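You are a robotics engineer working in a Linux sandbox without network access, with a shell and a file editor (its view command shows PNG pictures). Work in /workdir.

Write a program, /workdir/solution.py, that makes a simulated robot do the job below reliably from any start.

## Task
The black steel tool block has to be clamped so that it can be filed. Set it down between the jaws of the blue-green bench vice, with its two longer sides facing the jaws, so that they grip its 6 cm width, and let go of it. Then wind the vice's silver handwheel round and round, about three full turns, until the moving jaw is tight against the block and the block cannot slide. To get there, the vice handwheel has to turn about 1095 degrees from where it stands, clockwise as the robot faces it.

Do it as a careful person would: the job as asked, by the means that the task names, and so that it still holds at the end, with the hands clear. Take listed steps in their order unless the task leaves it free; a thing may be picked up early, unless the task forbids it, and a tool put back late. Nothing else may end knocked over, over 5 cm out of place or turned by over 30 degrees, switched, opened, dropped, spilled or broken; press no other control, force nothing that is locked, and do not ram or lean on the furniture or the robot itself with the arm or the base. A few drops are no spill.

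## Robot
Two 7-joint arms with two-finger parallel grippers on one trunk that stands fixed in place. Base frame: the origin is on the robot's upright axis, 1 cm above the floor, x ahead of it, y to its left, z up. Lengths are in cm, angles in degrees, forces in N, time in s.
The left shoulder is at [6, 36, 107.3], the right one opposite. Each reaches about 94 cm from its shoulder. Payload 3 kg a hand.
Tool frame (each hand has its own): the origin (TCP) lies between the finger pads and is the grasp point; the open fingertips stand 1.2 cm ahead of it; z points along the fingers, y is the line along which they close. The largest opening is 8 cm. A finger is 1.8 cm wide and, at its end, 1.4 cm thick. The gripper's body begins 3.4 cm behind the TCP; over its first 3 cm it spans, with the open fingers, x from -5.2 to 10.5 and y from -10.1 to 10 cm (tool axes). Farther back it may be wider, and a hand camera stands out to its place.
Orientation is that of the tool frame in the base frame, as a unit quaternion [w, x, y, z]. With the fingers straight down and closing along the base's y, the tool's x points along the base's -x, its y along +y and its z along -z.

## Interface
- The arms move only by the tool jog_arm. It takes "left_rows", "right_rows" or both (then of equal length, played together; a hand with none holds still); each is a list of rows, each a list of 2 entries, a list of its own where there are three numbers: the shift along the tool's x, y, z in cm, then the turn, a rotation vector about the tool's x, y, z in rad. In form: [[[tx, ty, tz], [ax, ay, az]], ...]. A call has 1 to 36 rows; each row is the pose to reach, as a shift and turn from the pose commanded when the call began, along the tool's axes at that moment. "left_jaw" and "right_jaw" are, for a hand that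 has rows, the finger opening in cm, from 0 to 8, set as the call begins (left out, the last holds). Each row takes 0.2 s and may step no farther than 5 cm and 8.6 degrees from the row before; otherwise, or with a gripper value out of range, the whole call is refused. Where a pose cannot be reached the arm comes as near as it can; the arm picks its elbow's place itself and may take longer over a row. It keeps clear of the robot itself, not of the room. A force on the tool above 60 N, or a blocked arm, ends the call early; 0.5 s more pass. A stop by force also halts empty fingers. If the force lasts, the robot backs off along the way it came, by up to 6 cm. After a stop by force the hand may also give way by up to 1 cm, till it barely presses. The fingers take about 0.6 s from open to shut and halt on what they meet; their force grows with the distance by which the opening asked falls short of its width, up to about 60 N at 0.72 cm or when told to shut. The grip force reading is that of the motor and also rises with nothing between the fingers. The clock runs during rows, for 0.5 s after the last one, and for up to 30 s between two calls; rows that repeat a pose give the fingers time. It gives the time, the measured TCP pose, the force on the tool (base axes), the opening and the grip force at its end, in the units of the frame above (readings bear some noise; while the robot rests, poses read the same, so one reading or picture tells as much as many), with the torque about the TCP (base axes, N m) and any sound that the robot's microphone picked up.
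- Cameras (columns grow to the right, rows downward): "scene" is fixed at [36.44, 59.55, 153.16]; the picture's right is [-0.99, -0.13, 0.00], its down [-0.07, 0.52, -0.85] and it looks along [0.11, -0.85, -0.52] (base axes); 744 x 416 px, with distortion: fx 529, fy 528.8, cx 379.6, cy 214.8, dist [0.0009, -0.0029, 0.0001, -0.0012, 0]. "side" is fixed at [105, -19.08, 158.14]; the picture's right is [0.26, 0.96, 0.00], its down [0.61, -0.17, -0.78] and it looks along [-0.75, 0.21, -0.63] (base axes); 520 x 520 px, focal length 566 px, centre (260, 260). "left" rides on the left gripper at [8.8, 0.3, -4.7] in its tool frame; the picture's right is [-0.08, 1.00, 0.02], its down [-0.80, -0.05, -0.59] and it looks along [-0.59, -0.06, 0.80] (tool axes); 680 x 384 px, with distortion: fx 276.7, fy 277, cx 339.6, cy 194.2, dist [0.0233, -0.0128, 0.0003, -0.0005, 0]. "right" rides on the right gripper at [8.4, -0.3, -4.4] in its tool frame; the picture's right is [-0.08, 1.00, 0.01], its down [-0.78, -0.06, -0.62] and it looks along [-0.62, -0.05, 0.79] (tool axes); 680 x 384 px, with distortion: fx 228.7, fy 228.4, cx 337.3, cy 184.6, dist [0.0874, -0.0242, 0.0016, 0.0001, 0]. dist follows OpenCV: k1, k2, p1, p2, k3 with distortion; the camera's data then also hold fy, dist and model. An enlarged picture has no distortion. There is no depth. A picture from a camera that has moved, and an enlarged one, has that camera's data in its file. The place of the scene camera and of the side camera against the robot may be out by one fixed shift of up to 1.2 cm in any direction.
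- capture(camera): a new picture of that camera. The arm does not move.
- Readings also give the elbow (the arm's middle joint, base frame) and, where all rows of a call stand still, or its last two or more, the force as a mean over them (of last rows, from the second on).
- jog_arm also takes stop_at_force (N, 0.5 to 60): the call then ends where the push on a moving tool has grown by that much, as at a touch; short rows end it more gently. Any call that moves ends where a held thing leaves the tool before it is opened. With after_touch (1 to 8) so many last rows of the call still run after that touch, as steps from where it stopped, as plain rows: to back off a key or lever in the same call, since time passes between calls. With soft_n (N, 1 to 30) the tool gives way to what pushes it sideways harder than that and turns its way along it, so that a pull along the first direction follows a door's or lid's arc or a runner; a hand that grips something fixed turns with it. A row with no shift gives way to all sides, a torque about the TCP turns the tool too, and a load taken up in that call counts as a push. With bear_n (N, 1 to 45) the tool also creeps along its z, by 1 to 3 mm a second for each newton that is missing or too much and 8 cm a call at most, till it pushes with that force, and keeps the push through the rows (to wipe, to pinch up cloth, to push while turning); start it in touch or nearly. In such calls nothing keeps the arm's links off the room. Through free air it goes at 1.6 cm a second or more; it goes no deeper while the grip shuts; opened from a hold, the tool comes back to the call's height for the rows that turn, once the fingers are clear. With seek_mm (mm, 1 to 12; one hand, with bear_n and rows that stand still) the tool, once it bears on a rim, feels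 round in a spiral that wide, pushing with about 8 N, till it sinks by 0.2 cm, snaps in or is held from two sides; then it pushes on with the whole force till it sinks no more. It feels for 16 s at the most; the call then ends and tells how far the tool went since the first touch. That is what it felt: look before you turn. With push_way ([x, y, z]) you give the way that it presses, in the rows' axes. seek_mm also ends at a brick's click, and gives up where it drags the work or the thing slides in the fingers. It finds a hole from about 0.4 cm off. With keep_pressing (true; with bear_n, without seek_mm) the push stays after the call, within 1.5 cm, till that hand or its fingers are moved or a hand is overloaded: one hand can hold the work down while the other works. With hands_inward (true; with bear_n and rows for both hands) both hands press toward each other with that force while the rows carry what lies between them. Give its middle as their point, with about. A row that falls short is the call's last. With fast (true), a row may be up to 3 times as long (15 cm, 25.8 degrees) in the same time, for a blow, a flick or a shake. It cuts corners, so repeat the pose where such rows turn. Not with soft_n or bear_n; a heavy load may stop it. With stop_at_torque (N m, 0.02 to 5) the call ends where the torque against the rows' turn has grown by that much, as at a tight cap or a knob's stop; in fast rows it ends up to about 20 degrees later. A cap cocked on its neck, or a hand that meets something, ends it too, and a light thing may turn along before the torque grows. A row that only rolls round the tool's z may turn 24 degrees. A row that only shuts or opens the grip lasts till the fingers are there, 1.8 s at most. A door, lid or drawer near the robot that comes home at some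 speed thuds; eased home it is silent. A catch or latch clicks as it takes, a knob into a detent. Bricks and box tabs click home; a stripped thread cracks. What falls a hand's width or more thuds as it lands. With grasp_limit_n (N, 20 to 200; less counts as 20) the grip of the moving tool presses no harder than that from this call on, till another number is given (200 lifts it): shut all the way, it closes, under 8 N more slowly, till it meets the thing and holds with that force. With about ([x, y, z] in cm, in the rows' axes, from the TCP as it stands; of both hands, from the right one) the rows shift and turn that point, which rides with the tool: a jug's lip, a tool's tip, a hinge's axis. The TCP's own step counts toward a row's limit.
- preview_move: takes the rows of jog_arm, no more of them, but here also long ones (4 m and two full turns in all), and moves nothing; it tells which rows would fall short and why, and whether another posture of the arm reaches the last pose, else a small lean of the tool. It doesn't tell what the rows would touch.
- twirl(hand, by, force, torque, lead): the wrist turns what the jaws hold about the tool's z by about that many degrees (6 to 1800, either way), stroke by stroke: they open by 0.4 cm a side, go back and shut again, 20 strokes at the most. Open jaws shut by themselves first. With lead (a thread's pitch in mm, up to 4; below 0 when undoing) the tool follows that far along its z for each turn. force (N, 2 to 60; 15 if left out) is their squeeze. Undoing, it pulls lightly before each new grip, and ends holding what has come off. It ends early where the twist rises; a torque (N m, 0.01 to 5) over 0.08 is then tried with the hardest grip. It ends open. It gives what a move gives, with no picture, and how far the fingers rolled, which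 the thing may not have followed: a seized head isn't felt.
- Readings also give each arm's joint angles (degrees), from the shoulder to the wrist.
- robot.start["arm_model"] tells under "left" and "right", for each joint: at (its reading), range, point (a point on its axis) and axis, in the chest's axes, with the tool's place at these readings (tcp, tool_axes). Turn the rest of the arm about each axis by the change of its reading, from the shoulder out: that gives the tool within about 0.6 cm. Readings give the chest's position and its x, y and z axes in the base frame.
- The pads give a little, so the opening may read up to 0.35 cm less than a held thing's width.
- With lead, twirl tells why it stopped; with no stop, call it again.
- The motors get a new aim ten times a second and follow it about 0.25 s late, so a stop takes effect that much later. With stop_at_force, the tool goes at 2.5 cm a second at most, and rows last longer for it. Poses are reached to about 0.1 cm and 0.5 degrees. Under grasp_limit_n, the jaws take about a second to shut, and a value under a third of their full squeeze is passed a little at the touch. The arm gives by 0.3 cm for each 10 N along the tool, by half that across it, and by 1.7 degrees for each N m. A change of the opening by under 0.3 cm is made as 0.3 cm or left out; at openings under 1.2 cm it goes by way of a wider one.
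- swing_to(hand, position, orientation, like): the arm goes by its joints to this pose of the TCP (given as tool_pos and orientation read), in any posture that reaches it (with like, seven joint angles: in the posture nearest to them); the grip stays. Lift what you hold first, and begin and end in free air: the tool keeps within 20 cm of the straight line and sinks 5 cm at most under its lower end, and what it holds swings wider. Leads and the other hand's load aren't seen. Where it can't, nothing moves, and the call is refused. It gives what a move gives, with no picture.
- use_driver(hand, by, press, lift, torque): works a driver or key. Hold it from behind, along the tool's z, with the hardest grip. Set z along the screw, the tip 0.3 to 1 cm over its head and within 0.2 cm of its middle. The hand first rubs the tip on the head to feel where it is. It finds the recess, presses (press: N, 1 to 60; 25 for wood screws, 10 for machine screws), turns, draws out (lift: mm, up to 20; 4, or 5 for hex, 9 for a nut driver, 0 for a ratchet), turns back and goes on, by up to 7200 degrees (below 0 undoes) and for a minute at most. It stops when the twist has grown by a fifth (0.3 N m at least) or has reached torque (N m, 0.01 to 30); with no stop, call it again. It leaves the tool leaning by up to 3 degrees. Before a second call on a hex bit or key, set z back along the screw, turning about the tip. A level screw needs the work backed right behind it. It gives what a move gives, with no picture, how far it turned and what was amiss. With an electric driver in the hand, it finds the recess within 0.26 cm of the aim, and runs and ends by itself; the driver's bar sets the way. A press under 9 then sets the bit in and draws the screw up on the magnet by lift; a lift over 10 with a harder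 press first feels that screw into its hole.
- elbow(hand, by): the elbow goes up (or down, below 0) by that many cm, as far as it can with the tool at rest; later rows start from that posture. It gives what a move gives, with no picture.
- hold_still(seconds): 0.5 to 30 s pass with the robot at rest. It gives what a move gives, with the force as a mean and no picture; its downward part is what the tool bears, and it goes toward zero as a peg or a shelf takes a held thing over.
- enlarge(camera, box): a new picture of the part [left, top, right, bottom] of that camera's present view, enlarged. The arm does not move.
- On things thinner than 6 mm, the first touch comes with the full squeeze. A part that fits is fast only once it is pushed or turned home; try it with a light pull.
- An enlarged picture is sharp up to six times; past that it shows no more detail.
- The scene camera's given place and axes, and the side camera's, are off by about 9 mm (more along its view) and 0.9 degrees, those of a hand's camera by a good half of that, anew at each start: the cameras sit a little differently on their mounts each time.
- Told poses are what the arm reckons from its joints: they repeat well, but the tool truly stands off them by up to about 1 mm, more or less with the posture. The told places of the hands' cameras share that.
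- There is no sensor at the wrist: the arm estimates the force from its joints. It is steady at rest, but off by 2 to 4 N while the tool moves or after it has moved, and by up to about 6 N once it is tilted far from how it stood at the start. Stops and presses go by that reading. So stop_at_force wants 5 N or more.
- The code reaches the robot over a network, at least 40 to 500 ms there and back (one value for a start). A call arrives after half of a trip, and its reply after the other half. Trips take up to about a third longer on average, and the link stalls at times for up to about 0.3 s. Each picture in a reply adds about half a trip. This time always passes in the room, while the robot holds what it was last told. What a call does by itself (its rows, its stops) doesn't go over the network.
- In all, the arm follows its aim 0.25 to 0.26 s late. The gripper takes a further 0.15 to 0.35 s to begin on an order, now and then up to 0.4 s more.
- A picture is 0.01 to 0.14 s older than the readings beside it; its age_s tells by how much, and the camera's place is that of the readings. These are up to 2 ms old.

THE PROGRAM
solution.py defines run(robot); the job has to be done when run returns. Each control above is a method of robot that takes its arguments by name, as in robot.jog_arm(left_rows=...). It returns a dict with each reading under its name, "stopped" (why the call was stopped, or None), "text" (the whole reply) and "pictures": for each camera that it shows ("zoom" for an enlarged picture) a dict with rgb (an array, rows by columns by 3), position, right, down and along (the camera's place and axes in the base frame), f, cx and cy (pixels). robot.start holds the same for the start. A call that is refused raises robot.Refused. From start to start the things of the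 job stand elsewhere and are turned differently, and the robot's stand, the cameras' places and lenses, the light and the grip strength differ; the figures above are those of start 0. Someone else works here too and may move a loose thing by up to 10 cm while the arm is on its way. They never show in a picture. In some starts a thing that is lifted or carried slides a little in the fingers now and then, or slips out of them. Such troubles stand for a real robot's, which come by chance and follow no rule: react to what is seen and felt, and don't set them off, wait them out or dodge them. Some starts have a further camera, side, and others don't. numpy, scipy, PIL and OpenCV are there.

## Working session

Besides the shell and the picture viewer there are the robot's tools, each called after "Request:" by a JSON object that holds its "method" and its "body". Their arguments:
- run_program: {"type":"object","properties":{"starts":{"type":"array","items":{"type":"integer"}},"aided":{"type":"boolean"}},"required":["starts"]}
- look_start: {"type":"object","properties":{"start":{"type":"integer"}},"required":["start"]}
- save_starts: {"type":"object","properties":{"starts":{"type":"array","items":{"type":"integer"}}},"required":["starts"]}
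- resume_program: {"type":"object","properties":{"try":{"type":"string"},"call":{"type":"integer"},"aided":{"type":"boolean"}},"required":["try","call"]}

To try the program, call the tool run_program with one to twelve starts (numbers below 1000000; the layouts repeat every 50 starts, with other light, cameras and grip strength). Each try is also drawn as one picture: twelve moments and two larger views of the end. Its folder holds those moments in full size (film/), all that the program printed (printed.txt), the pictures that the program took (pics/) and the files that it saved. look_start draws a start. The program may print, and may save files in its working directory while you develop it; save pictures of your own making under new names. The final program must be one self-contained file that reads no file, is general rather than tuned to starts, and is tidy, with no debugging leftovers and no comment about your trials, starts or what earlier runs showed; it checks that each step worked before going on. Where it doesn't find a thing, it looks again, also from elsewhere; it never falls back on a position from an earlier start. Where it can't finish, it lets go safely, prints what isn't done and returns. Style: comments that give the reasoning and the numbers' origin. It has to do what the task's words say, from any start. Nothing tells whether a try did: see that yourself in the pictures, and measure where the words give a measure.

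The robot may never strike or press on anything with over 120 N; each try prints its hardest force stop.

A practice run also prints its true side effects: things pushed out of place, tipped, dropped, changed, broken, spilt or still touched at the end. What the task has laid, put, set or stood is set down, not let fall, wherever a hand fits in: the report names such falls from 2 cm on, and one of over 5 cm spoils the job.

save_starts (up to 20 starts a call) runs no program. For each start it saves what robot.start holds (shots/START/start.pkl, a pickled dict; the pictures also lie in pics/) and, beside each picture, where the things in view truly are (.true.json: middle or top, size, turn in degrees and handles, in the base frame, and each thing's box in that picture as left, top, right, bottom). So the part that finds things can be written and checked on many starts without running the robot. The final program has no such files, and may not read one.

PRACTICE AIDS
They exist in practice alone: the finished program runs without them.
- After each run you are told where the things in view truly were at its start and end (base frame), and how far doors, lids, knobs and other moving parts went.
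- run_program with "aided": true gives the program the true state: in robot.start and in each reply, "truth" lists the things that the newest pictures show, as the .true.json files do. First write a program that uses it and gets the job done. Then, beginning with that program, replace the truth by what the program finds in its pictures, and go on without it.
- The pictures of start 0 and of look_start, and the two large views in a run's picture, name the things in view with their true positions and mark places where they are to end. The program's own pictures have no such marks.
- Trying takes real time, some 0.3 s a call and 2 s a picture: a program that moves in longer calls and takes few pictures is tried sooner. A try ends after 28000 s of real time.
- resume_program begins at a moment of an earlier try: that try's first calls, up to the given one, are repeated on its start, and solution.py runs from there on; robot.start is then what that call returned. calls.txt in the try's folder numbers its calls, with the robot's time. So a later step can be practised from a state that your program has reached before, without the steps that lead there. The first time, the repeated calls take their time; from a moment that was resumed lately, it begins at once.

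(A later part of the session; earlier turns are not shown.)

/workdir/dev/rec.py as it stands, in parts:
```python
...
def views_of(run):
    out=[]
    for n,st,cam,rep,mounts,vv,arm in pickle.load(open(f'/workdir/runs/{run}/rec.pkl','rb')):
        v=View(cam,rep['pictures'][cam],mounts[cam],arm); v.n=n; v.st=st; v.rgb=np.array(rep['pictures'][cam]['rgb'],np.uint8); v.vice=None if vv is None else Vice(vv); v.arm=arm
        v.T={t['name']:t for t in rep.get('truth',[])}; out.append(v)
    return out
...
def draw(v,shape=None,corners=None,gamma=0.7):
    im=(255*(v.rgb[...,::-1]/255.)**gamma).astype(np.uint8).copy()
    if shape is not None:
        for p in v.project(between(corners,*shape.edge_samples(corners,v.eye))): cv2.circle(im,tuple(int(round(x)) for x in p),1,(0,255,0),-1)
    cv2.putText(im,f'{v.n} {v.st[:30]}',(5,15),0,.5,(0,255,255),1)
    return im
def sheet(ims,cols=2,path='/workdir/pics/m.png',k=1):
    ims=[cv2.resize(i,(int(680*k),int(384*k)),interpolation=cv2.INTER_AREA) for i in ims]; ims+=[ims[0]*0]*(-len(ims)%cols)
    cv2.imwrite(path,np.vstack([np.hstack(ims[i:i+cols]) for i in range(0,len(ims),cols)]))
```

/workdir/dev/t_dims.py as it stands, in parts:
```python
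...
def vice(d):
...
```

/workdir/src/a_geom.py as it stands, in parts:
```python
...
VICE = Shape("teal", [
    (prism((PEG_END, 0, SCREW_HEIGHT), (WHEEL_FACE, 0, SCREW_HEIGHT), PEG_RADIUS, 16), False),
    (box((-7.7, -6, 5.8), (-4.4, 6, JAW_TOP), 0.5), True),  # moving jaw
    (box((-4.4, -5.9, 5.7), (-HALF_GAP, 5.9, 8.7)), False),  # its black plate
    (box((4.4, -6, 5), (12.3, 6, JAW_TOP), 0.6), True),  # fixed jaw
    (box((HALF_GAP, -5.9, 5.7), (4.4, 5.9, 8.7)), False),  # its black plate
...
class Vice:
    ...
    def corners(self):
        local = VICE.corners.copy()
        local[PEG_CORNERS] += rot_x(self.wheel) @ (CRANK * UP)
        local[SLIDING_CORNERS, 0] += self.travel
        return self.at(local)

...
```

Request:
{"method": "run_program", "body": {"starts": [7,9,3], "aided": true}}

```text
start 7: the program ran to its end; ended at 114 s after 217 calls; force stops 0; side effects: none; picture: runs/012_start7/film.png
truly, at the start (base frame, cm): tool block middle [43.2, -42.6, 93.8], turned -30.0 degrees; vice jaws top [35.0, -66.3, 96.6], turned -139.0 degrees; vice handwheel middle [24.3, -54.0, 98.8], turned to -0.0 degrees (shut 0.0, open 360.0); vice jaw middle [30.9, -61.6, 98.4], slid to -0.0 (shut -1.6, open 2.7); wire brush middle [59.8, -55.4, 92.8], turned -173.0 degrees
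truly, at the end (base frame, cm): tool block middle [34.8, -66.4, 99.8], turned 41.0 degrees; vice jaws top [35.0, -66.3, 96.6], turned -139.0 degrees; vice handwheel middle [24.3, -54.0, 98.8], turned to -0.0 degrees (shut 0.0, open 360.0); vice jaw middle [30.9, -61.6, 98.4], slid to -0.0 (shut -1.6, open 2.7); wire brush middle [59.8, -55.4, 92.8], turned -173.0 degrees; oilstone middle [59.5, -40.2, 91.8], turned -147.0 degrees
truly, parts that move: vice handwheel turns from 0 (shut) to 360 (open) degrees: -0 at the start, -0 to -0 on the way, -0 at the end; vice jaw slides from -16 (shut) to 27 (open) mm: -0 at the start, -0 to -0 on the way, -0 at the end; finishing bench right drawer slides from 0 (shut) to 399 (open) mm: 0 at the start, 0 to 0 on the way, 0 at the end
Looking again, since the left arm has no clear way to [ 33. -67. 116.].
Looking again, since the left arm has no clear way to [ 33. -67. 116.].
Looking again, since the left arm has no clear way to [ 33. -67. 116.].
Looking again, since the left arm has no clear way to [ 33. -67. 116.].
Looking again, since the left arm has no clear way to [ 33. -67. 116.].
Looking again, since the left arm has no clear way to [ 33. -67. 116.].
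Looking again, since the left arm has no clear way to [ 33. -67. 116.].
Looking again, since the left arm has no clear way to [ 33. -67. 116.].
Looking again, since the left arm has no clear way to [ 33. -67. 116.].
Looking again, since the left arm has no clear way to [ 33. -67. 116.].
Looking again, since the left arm has no clear way to [ 33. -67. 116.].
Not done: the vice is not wound tight, because there were too many setbacks.

start 9: the program ran to its end; ended at 436 s after 344 calls; force stops 0; side effects: none; picture: runs/012_start9/film.png
truly, at the start (base frame, cm): tool block middle [55.6, 6.1, 94.5], turned 1.0 degrees; vice jaws top [65.3, -5.8, 97.3], turned -85.0 degrees; vice handwheel middle [49.1, -7.2, 99.5], turned to -0.0 degrees (shut 0.0, open 360.0); oilstone middle [56.4, 28.3, 92.5], turned -111.0 degrees; wire brush middle [69.7, 23.6, 93.4], turned -73.0 degrees; vice jaw middle [59.1, -6.3, 99.1], slid to -0.0 (shut -1.6, open 2.7); wire wheel brush middle [80.1, 49.1, 108.4], turned to 0.0 degrees (shut 0.0, open 360.0); burred hub middle [51.9, 49.3, 94.1], turned 119.0 degrees; blast cabinet door middle [59.3, -58.0, 115.3], turned to 0.0 degrees (shut 0.0, open 110.0)
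truly, at the end (base frame, cm): tool block middle [65.1, -4.6, 100.5], turned 95.0 degrees; vice jaws top [65.3, -5.8, 97.3], turned -85.0 degrees; vice handwheel middle [49.1, -6.8, 99.2], turned to 288.5 degrees (shut 0.0, open 360.0); vice jaw middle [59.6, -6.3, 99.1], slid to 0.51 (shut -1.6, open 2.7); wire brush middle [69.7, 23.6, 93.4], turned -73.0 degrees; rusty hub middle [91.4, 9.8, 94.1], turned -168.0 degrees; oilstone middle [56.4, 28.3, 92.5], turned -111.0 degrees; finishing bench right drawer middle [71.5, 15.1, 77.9], slid to 0.0 (shut 0.0, open 39.7); rusty hub middle [90.6, 20.4, 94.1], turned 68.0 degrees; to blast tray middle [90.8, 20.4, 92.6], turned -84.0 degrees
truly, parts that move: vice handwheel turns from 0 (shut) to 360 (open) degrees: -0 at the start, -0 to 288.5 on the way, 288.5 at the end; vice jaw slides from -16 (shut) to 27 (open) mm: -0 at the start, -0 to 5.1 on the way, 5.1 at the end; wire wheel brush turns from 0 (shut) to 360 (open) degrees: 0 at the start, 0 to 0 on the way, 0 at the end; blast cabinet door turns from 0 (shut) to 110 (open) degrees: 0 at the start, 0 to 0 on the way, 0 at the end; wire wheel motor switch turns from 0 (shut) to 90 (open) degrees: -0 at the start, -0 to -0 on the way, -0 at the end; finishing bench right drawer slides from 0 (shut) to 397 (open) mm: 0 at the start, 0 to 0 on the way, 0 at the end
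Looking again, since the peg is not between the fingers.
Looking again, since the handwheel stuck before the jaw reached the block.
Looking again, since the block is not where it was.
Looking again, since the peg is not between the fingers.
Looking again, since the handwheel stuck before the jaw reached the block.
Looking again, since the block met something above the bed.
Looking again, since the peg is not between the fingers.
Not done: the block is not in the vice, because there were too many setbacks.

start 3: the program ran to its end; ended at 260 s after 169 calls; force stops 0; side effects: none; picture: runs/012_start3/film.png
truly, at the start (base frame, cm): tool block middle [68.8, 17.1, 93.5], turned -35.0 degrees; vice jaws top [71.5, -4.1, 96.2], turned -84.0 degrees; vice handwheel middle [55.6, -5.9, 98.4], turned to 0.0 degrees (shut 0.0, open 360.0); blast cabinet door middle [67.0, -55.7, 114.0], turned to 0.0 degrees (shut 0.0, open 110.0); vice jaw middle [65.5, -4.8, 98.0], slid to 0.0 (shut -1.6, open 2.6)
truly, at the end (base frame, cm): tool block middle [72.6, -4.7, 99.3], turned -84.0 degrees; vice jaws top [71.5, -4.1, 96.2], turned -84.0 degrees; vice handwheel middle [55.7, -6.1, 98.3], turned to 1100.2 degrees (shut 0.0, open 360.0); vice jaw middle [67.4, -4.6, 98.0], slid to 1.93 (shut -1.6, open 2.6); wire brush middle [78.9, 22.7, 92.4], turned -78.0 degrees; rusty hub middle [92.1, 6.6, 93.1], turned 179.0 degrees; oilstone middle [59.4, 28.4, 91.5], turned -95.0 degrees; rusty hub middle [93.6, 17.0, 93.1], turned 55.0 degrees; to blast tray middle [93.8, 17.0, 91.6], turned -97.0 degrees; finishing bench right drawer middle [77.1, 16.6, 77.1], slid to 0.0 (shut 0.0, open 39.1)
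truly, parts that move: vice handwheel turns from 0 (shut) to 360 (open) degrees: 0 at the start, 0 to 1100.2 on the way, 1100.2 at the end; blast cabinet door turns from 0 (shut) to 110 (open) degrees: 0 at the start, 0 to 0 on the way, 0 at the end; vice jaw slides from -16 (shut) to 26 (open) mm: 0 at the start, 0 to 19.3 on the way, 19.3 at the end; finishing bench right drawer slides from 0 (shut) to 391 (open) mm: 0 at the start, 0 to 0 on the way, 0 at the end; wire wheel brush turns from 0 (shut) to 360 (open) degrees: 0 at the start, 0 to 0 on the way, 0 at the end
Looking again, since the block stands elsewhere now.
Looking again, since the left arm was stopped on its way.
Looking again, since the handwheel stuck before the jaw reached the block.
The block is clamped in the vice.
```

```bash
cd /workdir && sed -n '12,105p' runs/012_start9/log.txt | sed 's/<do//; s/<load//' | cut -c1-175 | grep -v "look_round" | awk 'NR>14' | head -75
```

```text
    fit_block [[55.51, 6.13, 91.36], 'yaw0.6 tilt0.1']
    block_agreement 0.86
    block_agreement 0.85
#17 t37.5 move<pick_up r n8 p[55.53, 6.14, 96.6] F[-2.7, 0.3, 0.2] w6.19/0.0 q[34, 24, 8, 102, -4, 55, 110]
#18 capture look<look_again<pick_up right TRUE block [55.6, 6.1, 94.5] 1.0 0 wheel -0.0
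    spot_block [[[58.05, 5.91, 91.23], 'yaw-160.0 tilt0.0'], np.float32(0.5265523)]
    fit_block [[55.54, 6.14, 91.41], 'yaw0.5 tilt0.1']
    fit_block [[58.09, 5.88, 91.24], 'yaw-161.4 tilt0.0']
    block_agreement 0.85
    block_agreement 0.53
#19 t39.9 grip<pick_up r n1 p[55.53, 6.13, 96.63] F[-1.3, -1.4, -3.3] w3.53/55.0 q[34, 24, 8, 102, -4, 55, 110]
#20 t42.1 move<carry r n8 p[55.53, 6.09, 107.28] F[-0.2, -0.5, -10.4] w3.53/55.2 q[34, 18, 8, 94, -3, 68, 109]
#22 t45.7 travel<carry r n13 p[65.29, -5.8, 107.2] F[-1.0, -0.3, -7.2] w3.53/54.6 q[15, 21, 14, 90, -6, 69, 3]
#23 capture look<carry right TRUE block [65.3, -5.8, 105.1] 95.0 0 wheel -0.0
    fit_block [[65.3, -5.78, 101.98], 'yaw94.8 tilt0.4']
#24 t46.9 move<carry r n1 p[65.29, -5.79, 107.17] F[-0.8, 0.1, -7.8] w3.53/54.8 q[15, 21, 14, 90, -6, 69, 3]
#25 t49.4 move<carry r n9 p[65.28, -5.86, 103.17] F[-2.3, -1.3, -9.0] w3.53/55.2 q[15, 23, 14, 94, -6, 64, 3]
#26 t51.7 move<carry r n12 p[65.31, -5.85, 102.59] F[-1.5, -0.4, -5.8] w3.53/55.0 q[15, 23, 14, 94, -6, 63, 3] stopped in row 8 (right hand): the force on the tool changed by 
#27 t53.0 grip<let_go r n1 p[65.27, -5.85, 102.62] F[-1.6, 0.3, -1.6] w6.16/0.1 q[15, 23, 14, 94, -6, 63, 3]
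#28 t54.7 move<let_go r n5 p[65.27, -5.84, 110.64] F[0.6, -0.1, -2.5] w6.16/0.0 q[16, 20, 14, 86, -5, 74, 3]
    spot_block [[[65.41, -5.89, 97.27], 'yaw96.0 tilt0.0'], np.float32(1.4918194)]
    plan_winding [['left', 0, 45], ['left', 30, 45], ['right', -30, 45], ['left', 0, 60]]
#34 t60.2 travel<park<take_over r n13 p[39.05, -36.07, 127.32] F[-1.4, -0.2, -1.1] w6.16/0.2 q[3, -39, -2, 125, -1, 94, 1]
#36 t64.5 travel<look_at<take_over l n17 p[51.64, -9.26, 118.08] F[-1.2, 1.0, 1.2] w8.02/0.0 q[29, 26, 23, 67, -9, 99, 6]
#37 capture look<look_at<take_over<reach_peg left TRUE block [65.4, -5.9, 100.5] 95.0 0 wheel -0.0
    fit_vice [65.206, -5.79, 91.317, 4.956, 1.07, -0.363, -0.024]
#39 t68.4 travel<look_at<take_over l n10 p[50.28, -8.52, 118.22] F[-2.5, -1.9, -0.6] w8.02/0.0 q[30, 13, 17, 86, -4, 82, 59]
#40 capture look<look_at<take_over<reach_peg left TRUE block [65.4, -5.9, 100.5] 95.0 0 wheel -0.0
    fit_vice [65.212, -5.78, 91.412, 4.969, 1.069, -0.413, -0.022]
#42 t73.1 travel<look_at<take_over l n14 p[49.95, -5.69, 118.29] F[-0.8, -0.2, 0.8] w8.02/0.2 q[22, 9, 23, 92, -3, 80, -43]
#43 capture look<look_at<take_over<reach_peg left TRUE block [65.4, -5.9, 100.5] 95.0 0 wheel -0.0
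    fit_vice [65.214, -5.778, 91.371, 4.955, 1.068, -0.391, -0.022]
#45 t77.2 travel<look_at<inspect_vice l n10 p[54.5, -6.12, 118.09] F[-1.4, -0.7, 0.6] w8.02/0.1 q[25, 12, 18, 88, -5, 75, 15]
#46 capture look<look_at<inspect_vice<reach_peg left TRUE block [65.4, -5.9, 100.5] 95.0 0 wheel -0.0
    read_wheel_and_jaw [65.214, -5.778, 91.371, 4.955, 1.068, 148.0, 0.0]
    fit_vice [65.218, -5.778, 91.394, 4.952, 1.068, 147.245, -0.023]
    spot_block [[[64.81, -6.17, 97.38], 'yaw84.0 tilt0.0'], np.float32(0.6900541)]
    fit_block [[65.4, -5.89, 97.33], 'yaw95.0 tilt0.0']
    fit_block [[65.39, -5.89, 97.33], 'yaw94.9 tilt0.0']
    block_agreement 0.77
    block_agreement 0.77
#49 t83.4 travel<reach_peg<g l n11 p[45.71, -9.59, 105.42] F[0.4, 1.1, 38.8] w4.56/3.1 q[36, 5, 21, 123, -63, 48, 104]
#51 t84.9 move<reach_peg<g l n15 p[45.74, -9.64, 105.43] F[-3.6, -3.1, 1.5] w4.52/0.9 q[36, 5, 21, 123, -64, 48, 104] stopped in row 3 (left hand): the force on the tool chang
#52 t85.8 move<reach_peg<g l n1 p[45.76, -9.63, 105.44] F[-1.9, -0.7, 43.4] w4.52/2.5 q[36, 5, 21, 123, -63, 48, 104]
#55 t88.0 travel<reach_peg<g l n6 p[46.11, -13.48, 102.87] F[-4.0, -5.8, 14.4] w4.52/2.2 q[45, 23, 23, 102, -63, 80, 85]
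#57 t89.5 move<reach_peg<g l n15 p[46.18, -13.5, 102.85] F[-1.9, -6.0, 1.5] w4.48/0.1 q[45, 24, 23, 101, -63, 80, 85] stopped in row 3 (left hand): the force on the tool chang
#58 t90.4 move<reach_peg<g l n1 p[46.18, -13.5, 102.86] F[0.4, -9.0, 9.6] w4.52/0.4 q[44, 23, 23, 101, -62, 79, 84]
#60 t93.5 travel<park<take_over l n11 p[45.2, 13.54, 127.26] F[-0.6, -0.3, 0.0] w4.48/0.1 q[26, -18, 3, 108, 1, 90, -1]
#62 t97.5 travel<look_at<inspect_vice r n15 p[59.61, -6.82, 118.65] F[-1.3, 0.0, -1.8] w8.02/0.1 q[14, 17, 17, 78, -3, 96, 11]
#63 capture look<look_at<inspect_vice<reach_peg right TRUE block [65.4, -5.9, 100.5] 95.0 0 wheel 40.7
    read_wheel_and_jaw [65.218, -5.778, 91.394, 4.952, 1.068, 134.0, 0.1]
    fit_vice [65.214, -5.782, 91.335, 4.941, 1.068, 133.096, -0.011]
    spot_block [[[65.35, -5.77, 97.32], 'yaw-88.0 tilt0.0'], np.float32(0.8782715)]
    fit_block [[65.36, -5.89, 97.25], 'yaw94.7 tilt0.0']
    fit_block [[65.36, -5.89, 97.25], 'yaw-85.3 tilt0.0']
    block_agreement 0.78
    block_agreement 0.78
#66 t103.0 travel<reach_peg<g r n9 p[45.55, -6.63, 103.01] F[-2.2, -1.2, 0.4] w4.48/0.0 q[9, -12, 38, 144, -66, 45, 79]
#68 t104.7 move<reach_peg<g r n15 p[45.64, -6.92, 102.61] F[-0.3, -0.9, -1.8] w4.48/0.1 q[9, -12, 38, 144, -66, 45, 79] stopped in row 4 (right hand): the force on the tool ch
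#69 t105.6 move<reach_peg<g r n1 p[45.54, -6.52, 103.03] F[0.6, -0.5, -2.0] w4.48/0.1 q[9, -12, 38, 144, -65, 45, 79]
#71 t108.7 travel<park<take_over r n11 p[44.95, -13.68, 142.19] F[-0.5, -0.2, -2.0] w4.48/0.1 q[22, -7, 6, 73, 1, 114, -1]
#73 t111.6 travel<look_at<inspect_vice l n9 p[54.79, -6.14, 117.87] F[-2.7, -0.7, 0.1] w8.02/0.1 q[32, 13, 10, 88, -3, 76, 13]
#74 capture look<look_at<inspect_vice<reach_peg left TRUE block [65.4, -5.9, 100.5] 95.0 0 wheel 53.1
    read_wheel_and_jaw [65.214, -5.782, 91.335, 4.941, 1.068, 82.0, 0.1]
    fit_vice [65.22, -5.775, 91.379, 4.965, 1.068, 82.051, -0.01]
    spot_block [[[65.82, -5.17, 97.36], 'yaw108.0 tilt0.0'], np.float32(0.69790125)]
    fit_block [[65.39, -5.88, 97.34], 'yaw94.6 tilt0.0']
    fit_block [[65.65, -5.56, 97.37], 'yaw102.4 tilt0.0']
    block_agreement 0.75
    block_agreement 0.4
#76 preview can_follow<travel<reach_peg<g left hand would fall short: row 3, 4, 5, 6, 7, 8 (row 3: the arm would meet the other arm; short by 1.3 cm and 4.0 degrees; another p
#77 preview can_follow<travel<reach_peg<g left hand would fall short: row 2, 3, 4, 5, 6, 7, 8 (row 2: the arm would meet the other arm; short by 0.7 cm and 2.0 degrees; anothe
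#78 preview can_follow<travel<reach_peg<g left hand would fall short: row 2, 3, 4, 5, 6, 7, 8 (row 2: the arm would meet the other arm; short by 2.6 cm and 6.0 degrees; anothe
#79 preview can_follow<travel<reach_peg<g left hand would fall short: row 2, 3, 4, 5, 6, 7, 8 (row 2: the arm would meet the other arm; short by 1.0 cm and 2.0 degrees; anothe
#80 preview can_follow<travel<reach_peg<g left hand would fall short: row 2, 3, 4, 5, 6, 7, 8 (row 2: the arm would meet the other arm; short by 1.2 cm and 2.0 degrees; anothe
```

```bash
cd /workdir && grep -B7 "^Looking" runs/012_start3/log.txt | sed 's/<do//; s/<load//' | cut -c1-260; grep "move<press_on" runs/012_start3/log.txt | cut -c1-110 | tail -12
```

```text
    spot_block [[[67.83, 25.9, 90.43], 'yaw148.0 tilt0.0'], np.float32(0.74236596)]
    fit_block [[68.81, 17.07, 90.46], 'yaw144.3 tilt0.0']
    fit_block [[67.7, 25.63, 90.51], 'yaw145.0 tilt0.0']
    block_agreement 0.26
    block_agreement 0.83
#17 t36.0 grip<let_go l n1 p[68.82, 17.03, 99.84] F[1.2, -2.0, 0.9] w6.1/0.0 q[9, 17, 8, 110, -5, 41, 8]
#18 t37.7 move<let_go l n5 p[68.8, 17.02, 109.5] F[-1.6, -1.3, -1.0] w6.1/0.0 q[9, 12, 9, 103, -4, 53, 7]
Looking again, since the block stands elsewhere now.
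--
    block_agreement 0.79
    block_agreement 0.26
#30 t50.7 grip<pick_up l n1 p[67.73, 25.56, 95.86] F[2.8, -0.3, 3.1] w3.49/51.9 q[-2, 18, 11, 115, 9, 40, -56]
#31 t53.6 move<carry l n7 p[67.73, 25.5, 106.43] F[-0.1, -0.3, -8.6] w3.49/52.0 q[-3, 10, 11, 109, 9, 54, -54]
#33 t57.7 travel<carry l n16 p[71.49, -4.19, 106.39] F[0.7, -1.4, -1.1] w2.5/0.1 q[17, 45, 22, 56, -4, 78, -74] stopped in row 16 (left hand): the held thing left the tool; the commanded pose is now the measured one
#34 t60.0 grip<let_go l n1 p[71.55, -4.13, 106.34] F[1.0, -1.9, -1.2] w6.12/0.1 q[17, 45, 22, 56, -4, 78, -74]
#35 t61.1 move<let_go l n2 p[71.49, -4.16, 109.43] F[1.2, -1.7, 1.5] w6.12/0.0 q[18, 46, 22, 50, -4, 83, -73]
Looking again, since the left arm was stopped on its way.
--
#114 t191.2 grip_peg<crank r n1 p[51.95, -3.8, 101.15] F[0.6, -2.0, 5.4] w3.27/0.1 q[26, 2, 18, 132, -75, 48, 81]
#115 t192.1 move<grip_peg<crank r n1 p[51.95, -4.03, 100.35] F[0.4, -0.6, 5.0] w3.27/0.1 q[26, 3, 18, 133, -77, 48, 82]
#116 t193.8 grip<grip_peg<crank r n1 p[51.95, -4.03, 100.34] F[0.6, -0.1, 5.0] w2.06/21.1 q[26, 3, 18, 133, -77, 48, 82]
#117 t197.1 sweep<g<crank r n18 p[52.27, -7.05, 101.92] F[-0.5, -3.4, 3.7] w2.08/22.3 q[24, -2, 16, 137, -77, 43, 81] stopped in row 13 (right hand): the force on the tool changed by as much as was asked; the commanded pose now lies on the row's line, as far a
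#118 t198.0 move r n1 p[52.27, -7.05, 101.92] F[-0.5, -3.3, 3.7] w2.08/22.1 q[24, -2, 16, 137, -77, 43, 81]
#119 t199.9 grip r n1 p[52.27, -7.04, 101.92] F[1.9, -0.1, 4.7] w4.49/0.1 q[24, -2, 16, 137, -77, 43, 81]
#120 t201.6 move r n5 p[51.76, -2.94, 108.97] F[1.1, 0.7, 3.7] w4.49/0.1 q[27, -5, 18, 130, -66, 49, 70]
Looking again, since the handwheel stuck before the jaw reached the block.
#150 t239.5 move<press_on<g l n1 p[52.93, -7.32, 101.11] F[-10.6, 22.5, 2.1] w2.08/31.3 q[65, 13, -18, 119, -6
#151 t240.4 move<press_on<g l n1 p[52.93, -7.33, 101.11] F[-15.0, 30.7, 1.6] w2.08/31.0 q[65, 13, -18, 119, -6
#152 t241.4 move<press_on<g l n1 p[52.94, -7.4, 101.11] F[-19.1, 38.7, 3.3] w2.1/31.7 q[65, 13, -18, 118, -60,
#153 t242.3 move<press_on<g l n1 p[52.97, -7.51, 101.11] F[-19.7, 43.2, 3.5] w2.11/32.0 q[65, 14, -18, 118, -6
#154 t243.2 move<press_on<g l n1 p[52.98, -7.56, 101.11] F[-22.6, 49.4, 4.5] w2.11/32.2 q[65, 14, -18, 118, -6
```

```bash
cd /workdir && grep -E "inspect_vice.*TRUE|read_wheel|^    (sweep|press_on|reach_peg)" -A1 runs/012_start3/log.txt | grep -vE "^--|grip_peg" | cut -c1-150 | tr -s ' ' | paste -sd'|' | cut -c1-2200; grep -B6 -m1 "move<press_on" runs/012_start3/log.txt | cut -c1-120; OMP_NUM_THREADS=1 python3 - <<'E'
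exec(open('/workdir/dev/rec.py').read())
ims=[]
for s in (9,3):
    for v in [v for v in views_of(f'012_start{s}') if 'inspect' in v.st][:2]: ims.append(draw(v,VICE,v.vice.corners()))
sheet(ims)
E
```

```text
 read_wheel_and_jaw [71.477, -4.189, 91.08, 6.405, 1.046, 0.0, 0.0]| spot_block [[[68.9, 16.89, 91.08], 'yaw144.0 tilt0.0'], np.float32(1.6572355)]|#42 capture look<look_at<inspect_vice<reach_peg left TRUE block [71.6, -4.9, 99.3] -85.0 0 wheel 0.0| read_wheel_and_jaw [71.516, -4.151, 90.435, 6.586, 1.059, 140.0, 0.0]| fit_vice [71.519, -4.149, 90.37, 6.61, 1.059, 140.322, -0.025]|#68 capture look<look_at<inspect_vice<reach_peg right TRUE block [71.6, -4.9, 99.3] -85.0 0 wheel 44.2| read_wheel_and_jaw [71.505, -4.161, 90.472, 6.464, 1.052, 140.0, 0.1]| fit_vice [71.51, -4.16, 90.336, 6.46, 1.053, 140.232, -0.0]| reach_peg ['right', -30, 45]| sweep 257.23| sweep 318.23| sweep 435.23| sweep 498.23| sweep 616.23| sweep 676.23| sweep 796.23| sweep 859.23| sweep 975.23| sweep 1037.23|#141 capture look<look_at<inspect_vice<reach_peg left TRUE block [72.6, -4.7, 99.3] -84.0 0 wheel 1093.7| read_wheel_and_jaw [71.51, -4.16, 90.336, 6.46, 1.053, 24.0, 1.75]| fit_vice [72.017, -4.33, 90.059, 6.426, 1.049, 23.671, 1.776]| reach_peg ['left', 0, 45]| press_on [16.67, True]|#155 t244.1 move<do l n1 p[52.98, -7.55, 101.11] F[2.1, 1.5, 1.2] w2.11/32.4 q[65, 13, -18, 118, -60, 38, 101]|#160 capture look<look_at<inspect_vice left TRUE block [72.6, -4.7, 99.3] -84.0 0 wheel 1100.2| read_wheel_and_jaw [72.017, -4.33, 90.059, 6.426, 1.049, 20.0, 1.8]| fit_vice [71.978, -4.367, 89.955, 6.434, 1.048, 20.547, 1.81]
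#144 t230.5 travel<reach_peg<g l n11 p[53.01, -7.95, 108.4] F[1.6, 0.9, -1.3] w4.5/0.0 q[62, 7, -14, 116, -55, 43, 93]
#146 t234.4 move<reach_peg<g l n15 p[52.96, -7.89, 101.03] F[1.7, -0.5, 0.1] w4.5/0.0 q[66, 14, -19, 118, -61, 36, 102]
    reach_peg ['left', 0, 45]
#147 t235.8 grip_peg<crank l n1 p[52.89, -7.78, 100.89] F[0.3, -0.2, -1.2] w3.31/0.6 q[66, 14, -18, 119, -60, 37, 102]
#148 t236.9 move<grip_peg<crank l n1 p[52.96, -7.76, 101.06] F[-0.8, 2.2, -2.8] w3.33/1.7 q[66, 14, -18, 119, -60, 37, 1
#149 t238.6 grip<grip_peg<crank l n1 p[52.93, -7.31, 101.12] F[-7.5, 15.7, -0.2] w2.08/30.9 q[65, 13, -19, 119, -60, 37,
#150 t239.5 move<press_on<g l n1 p[52.93, -7.32, 101.11] F[-10.6, 22.5, 2.1] w2.08/31.3 q[65, 13, -18, 119, -60, 37, 102
```

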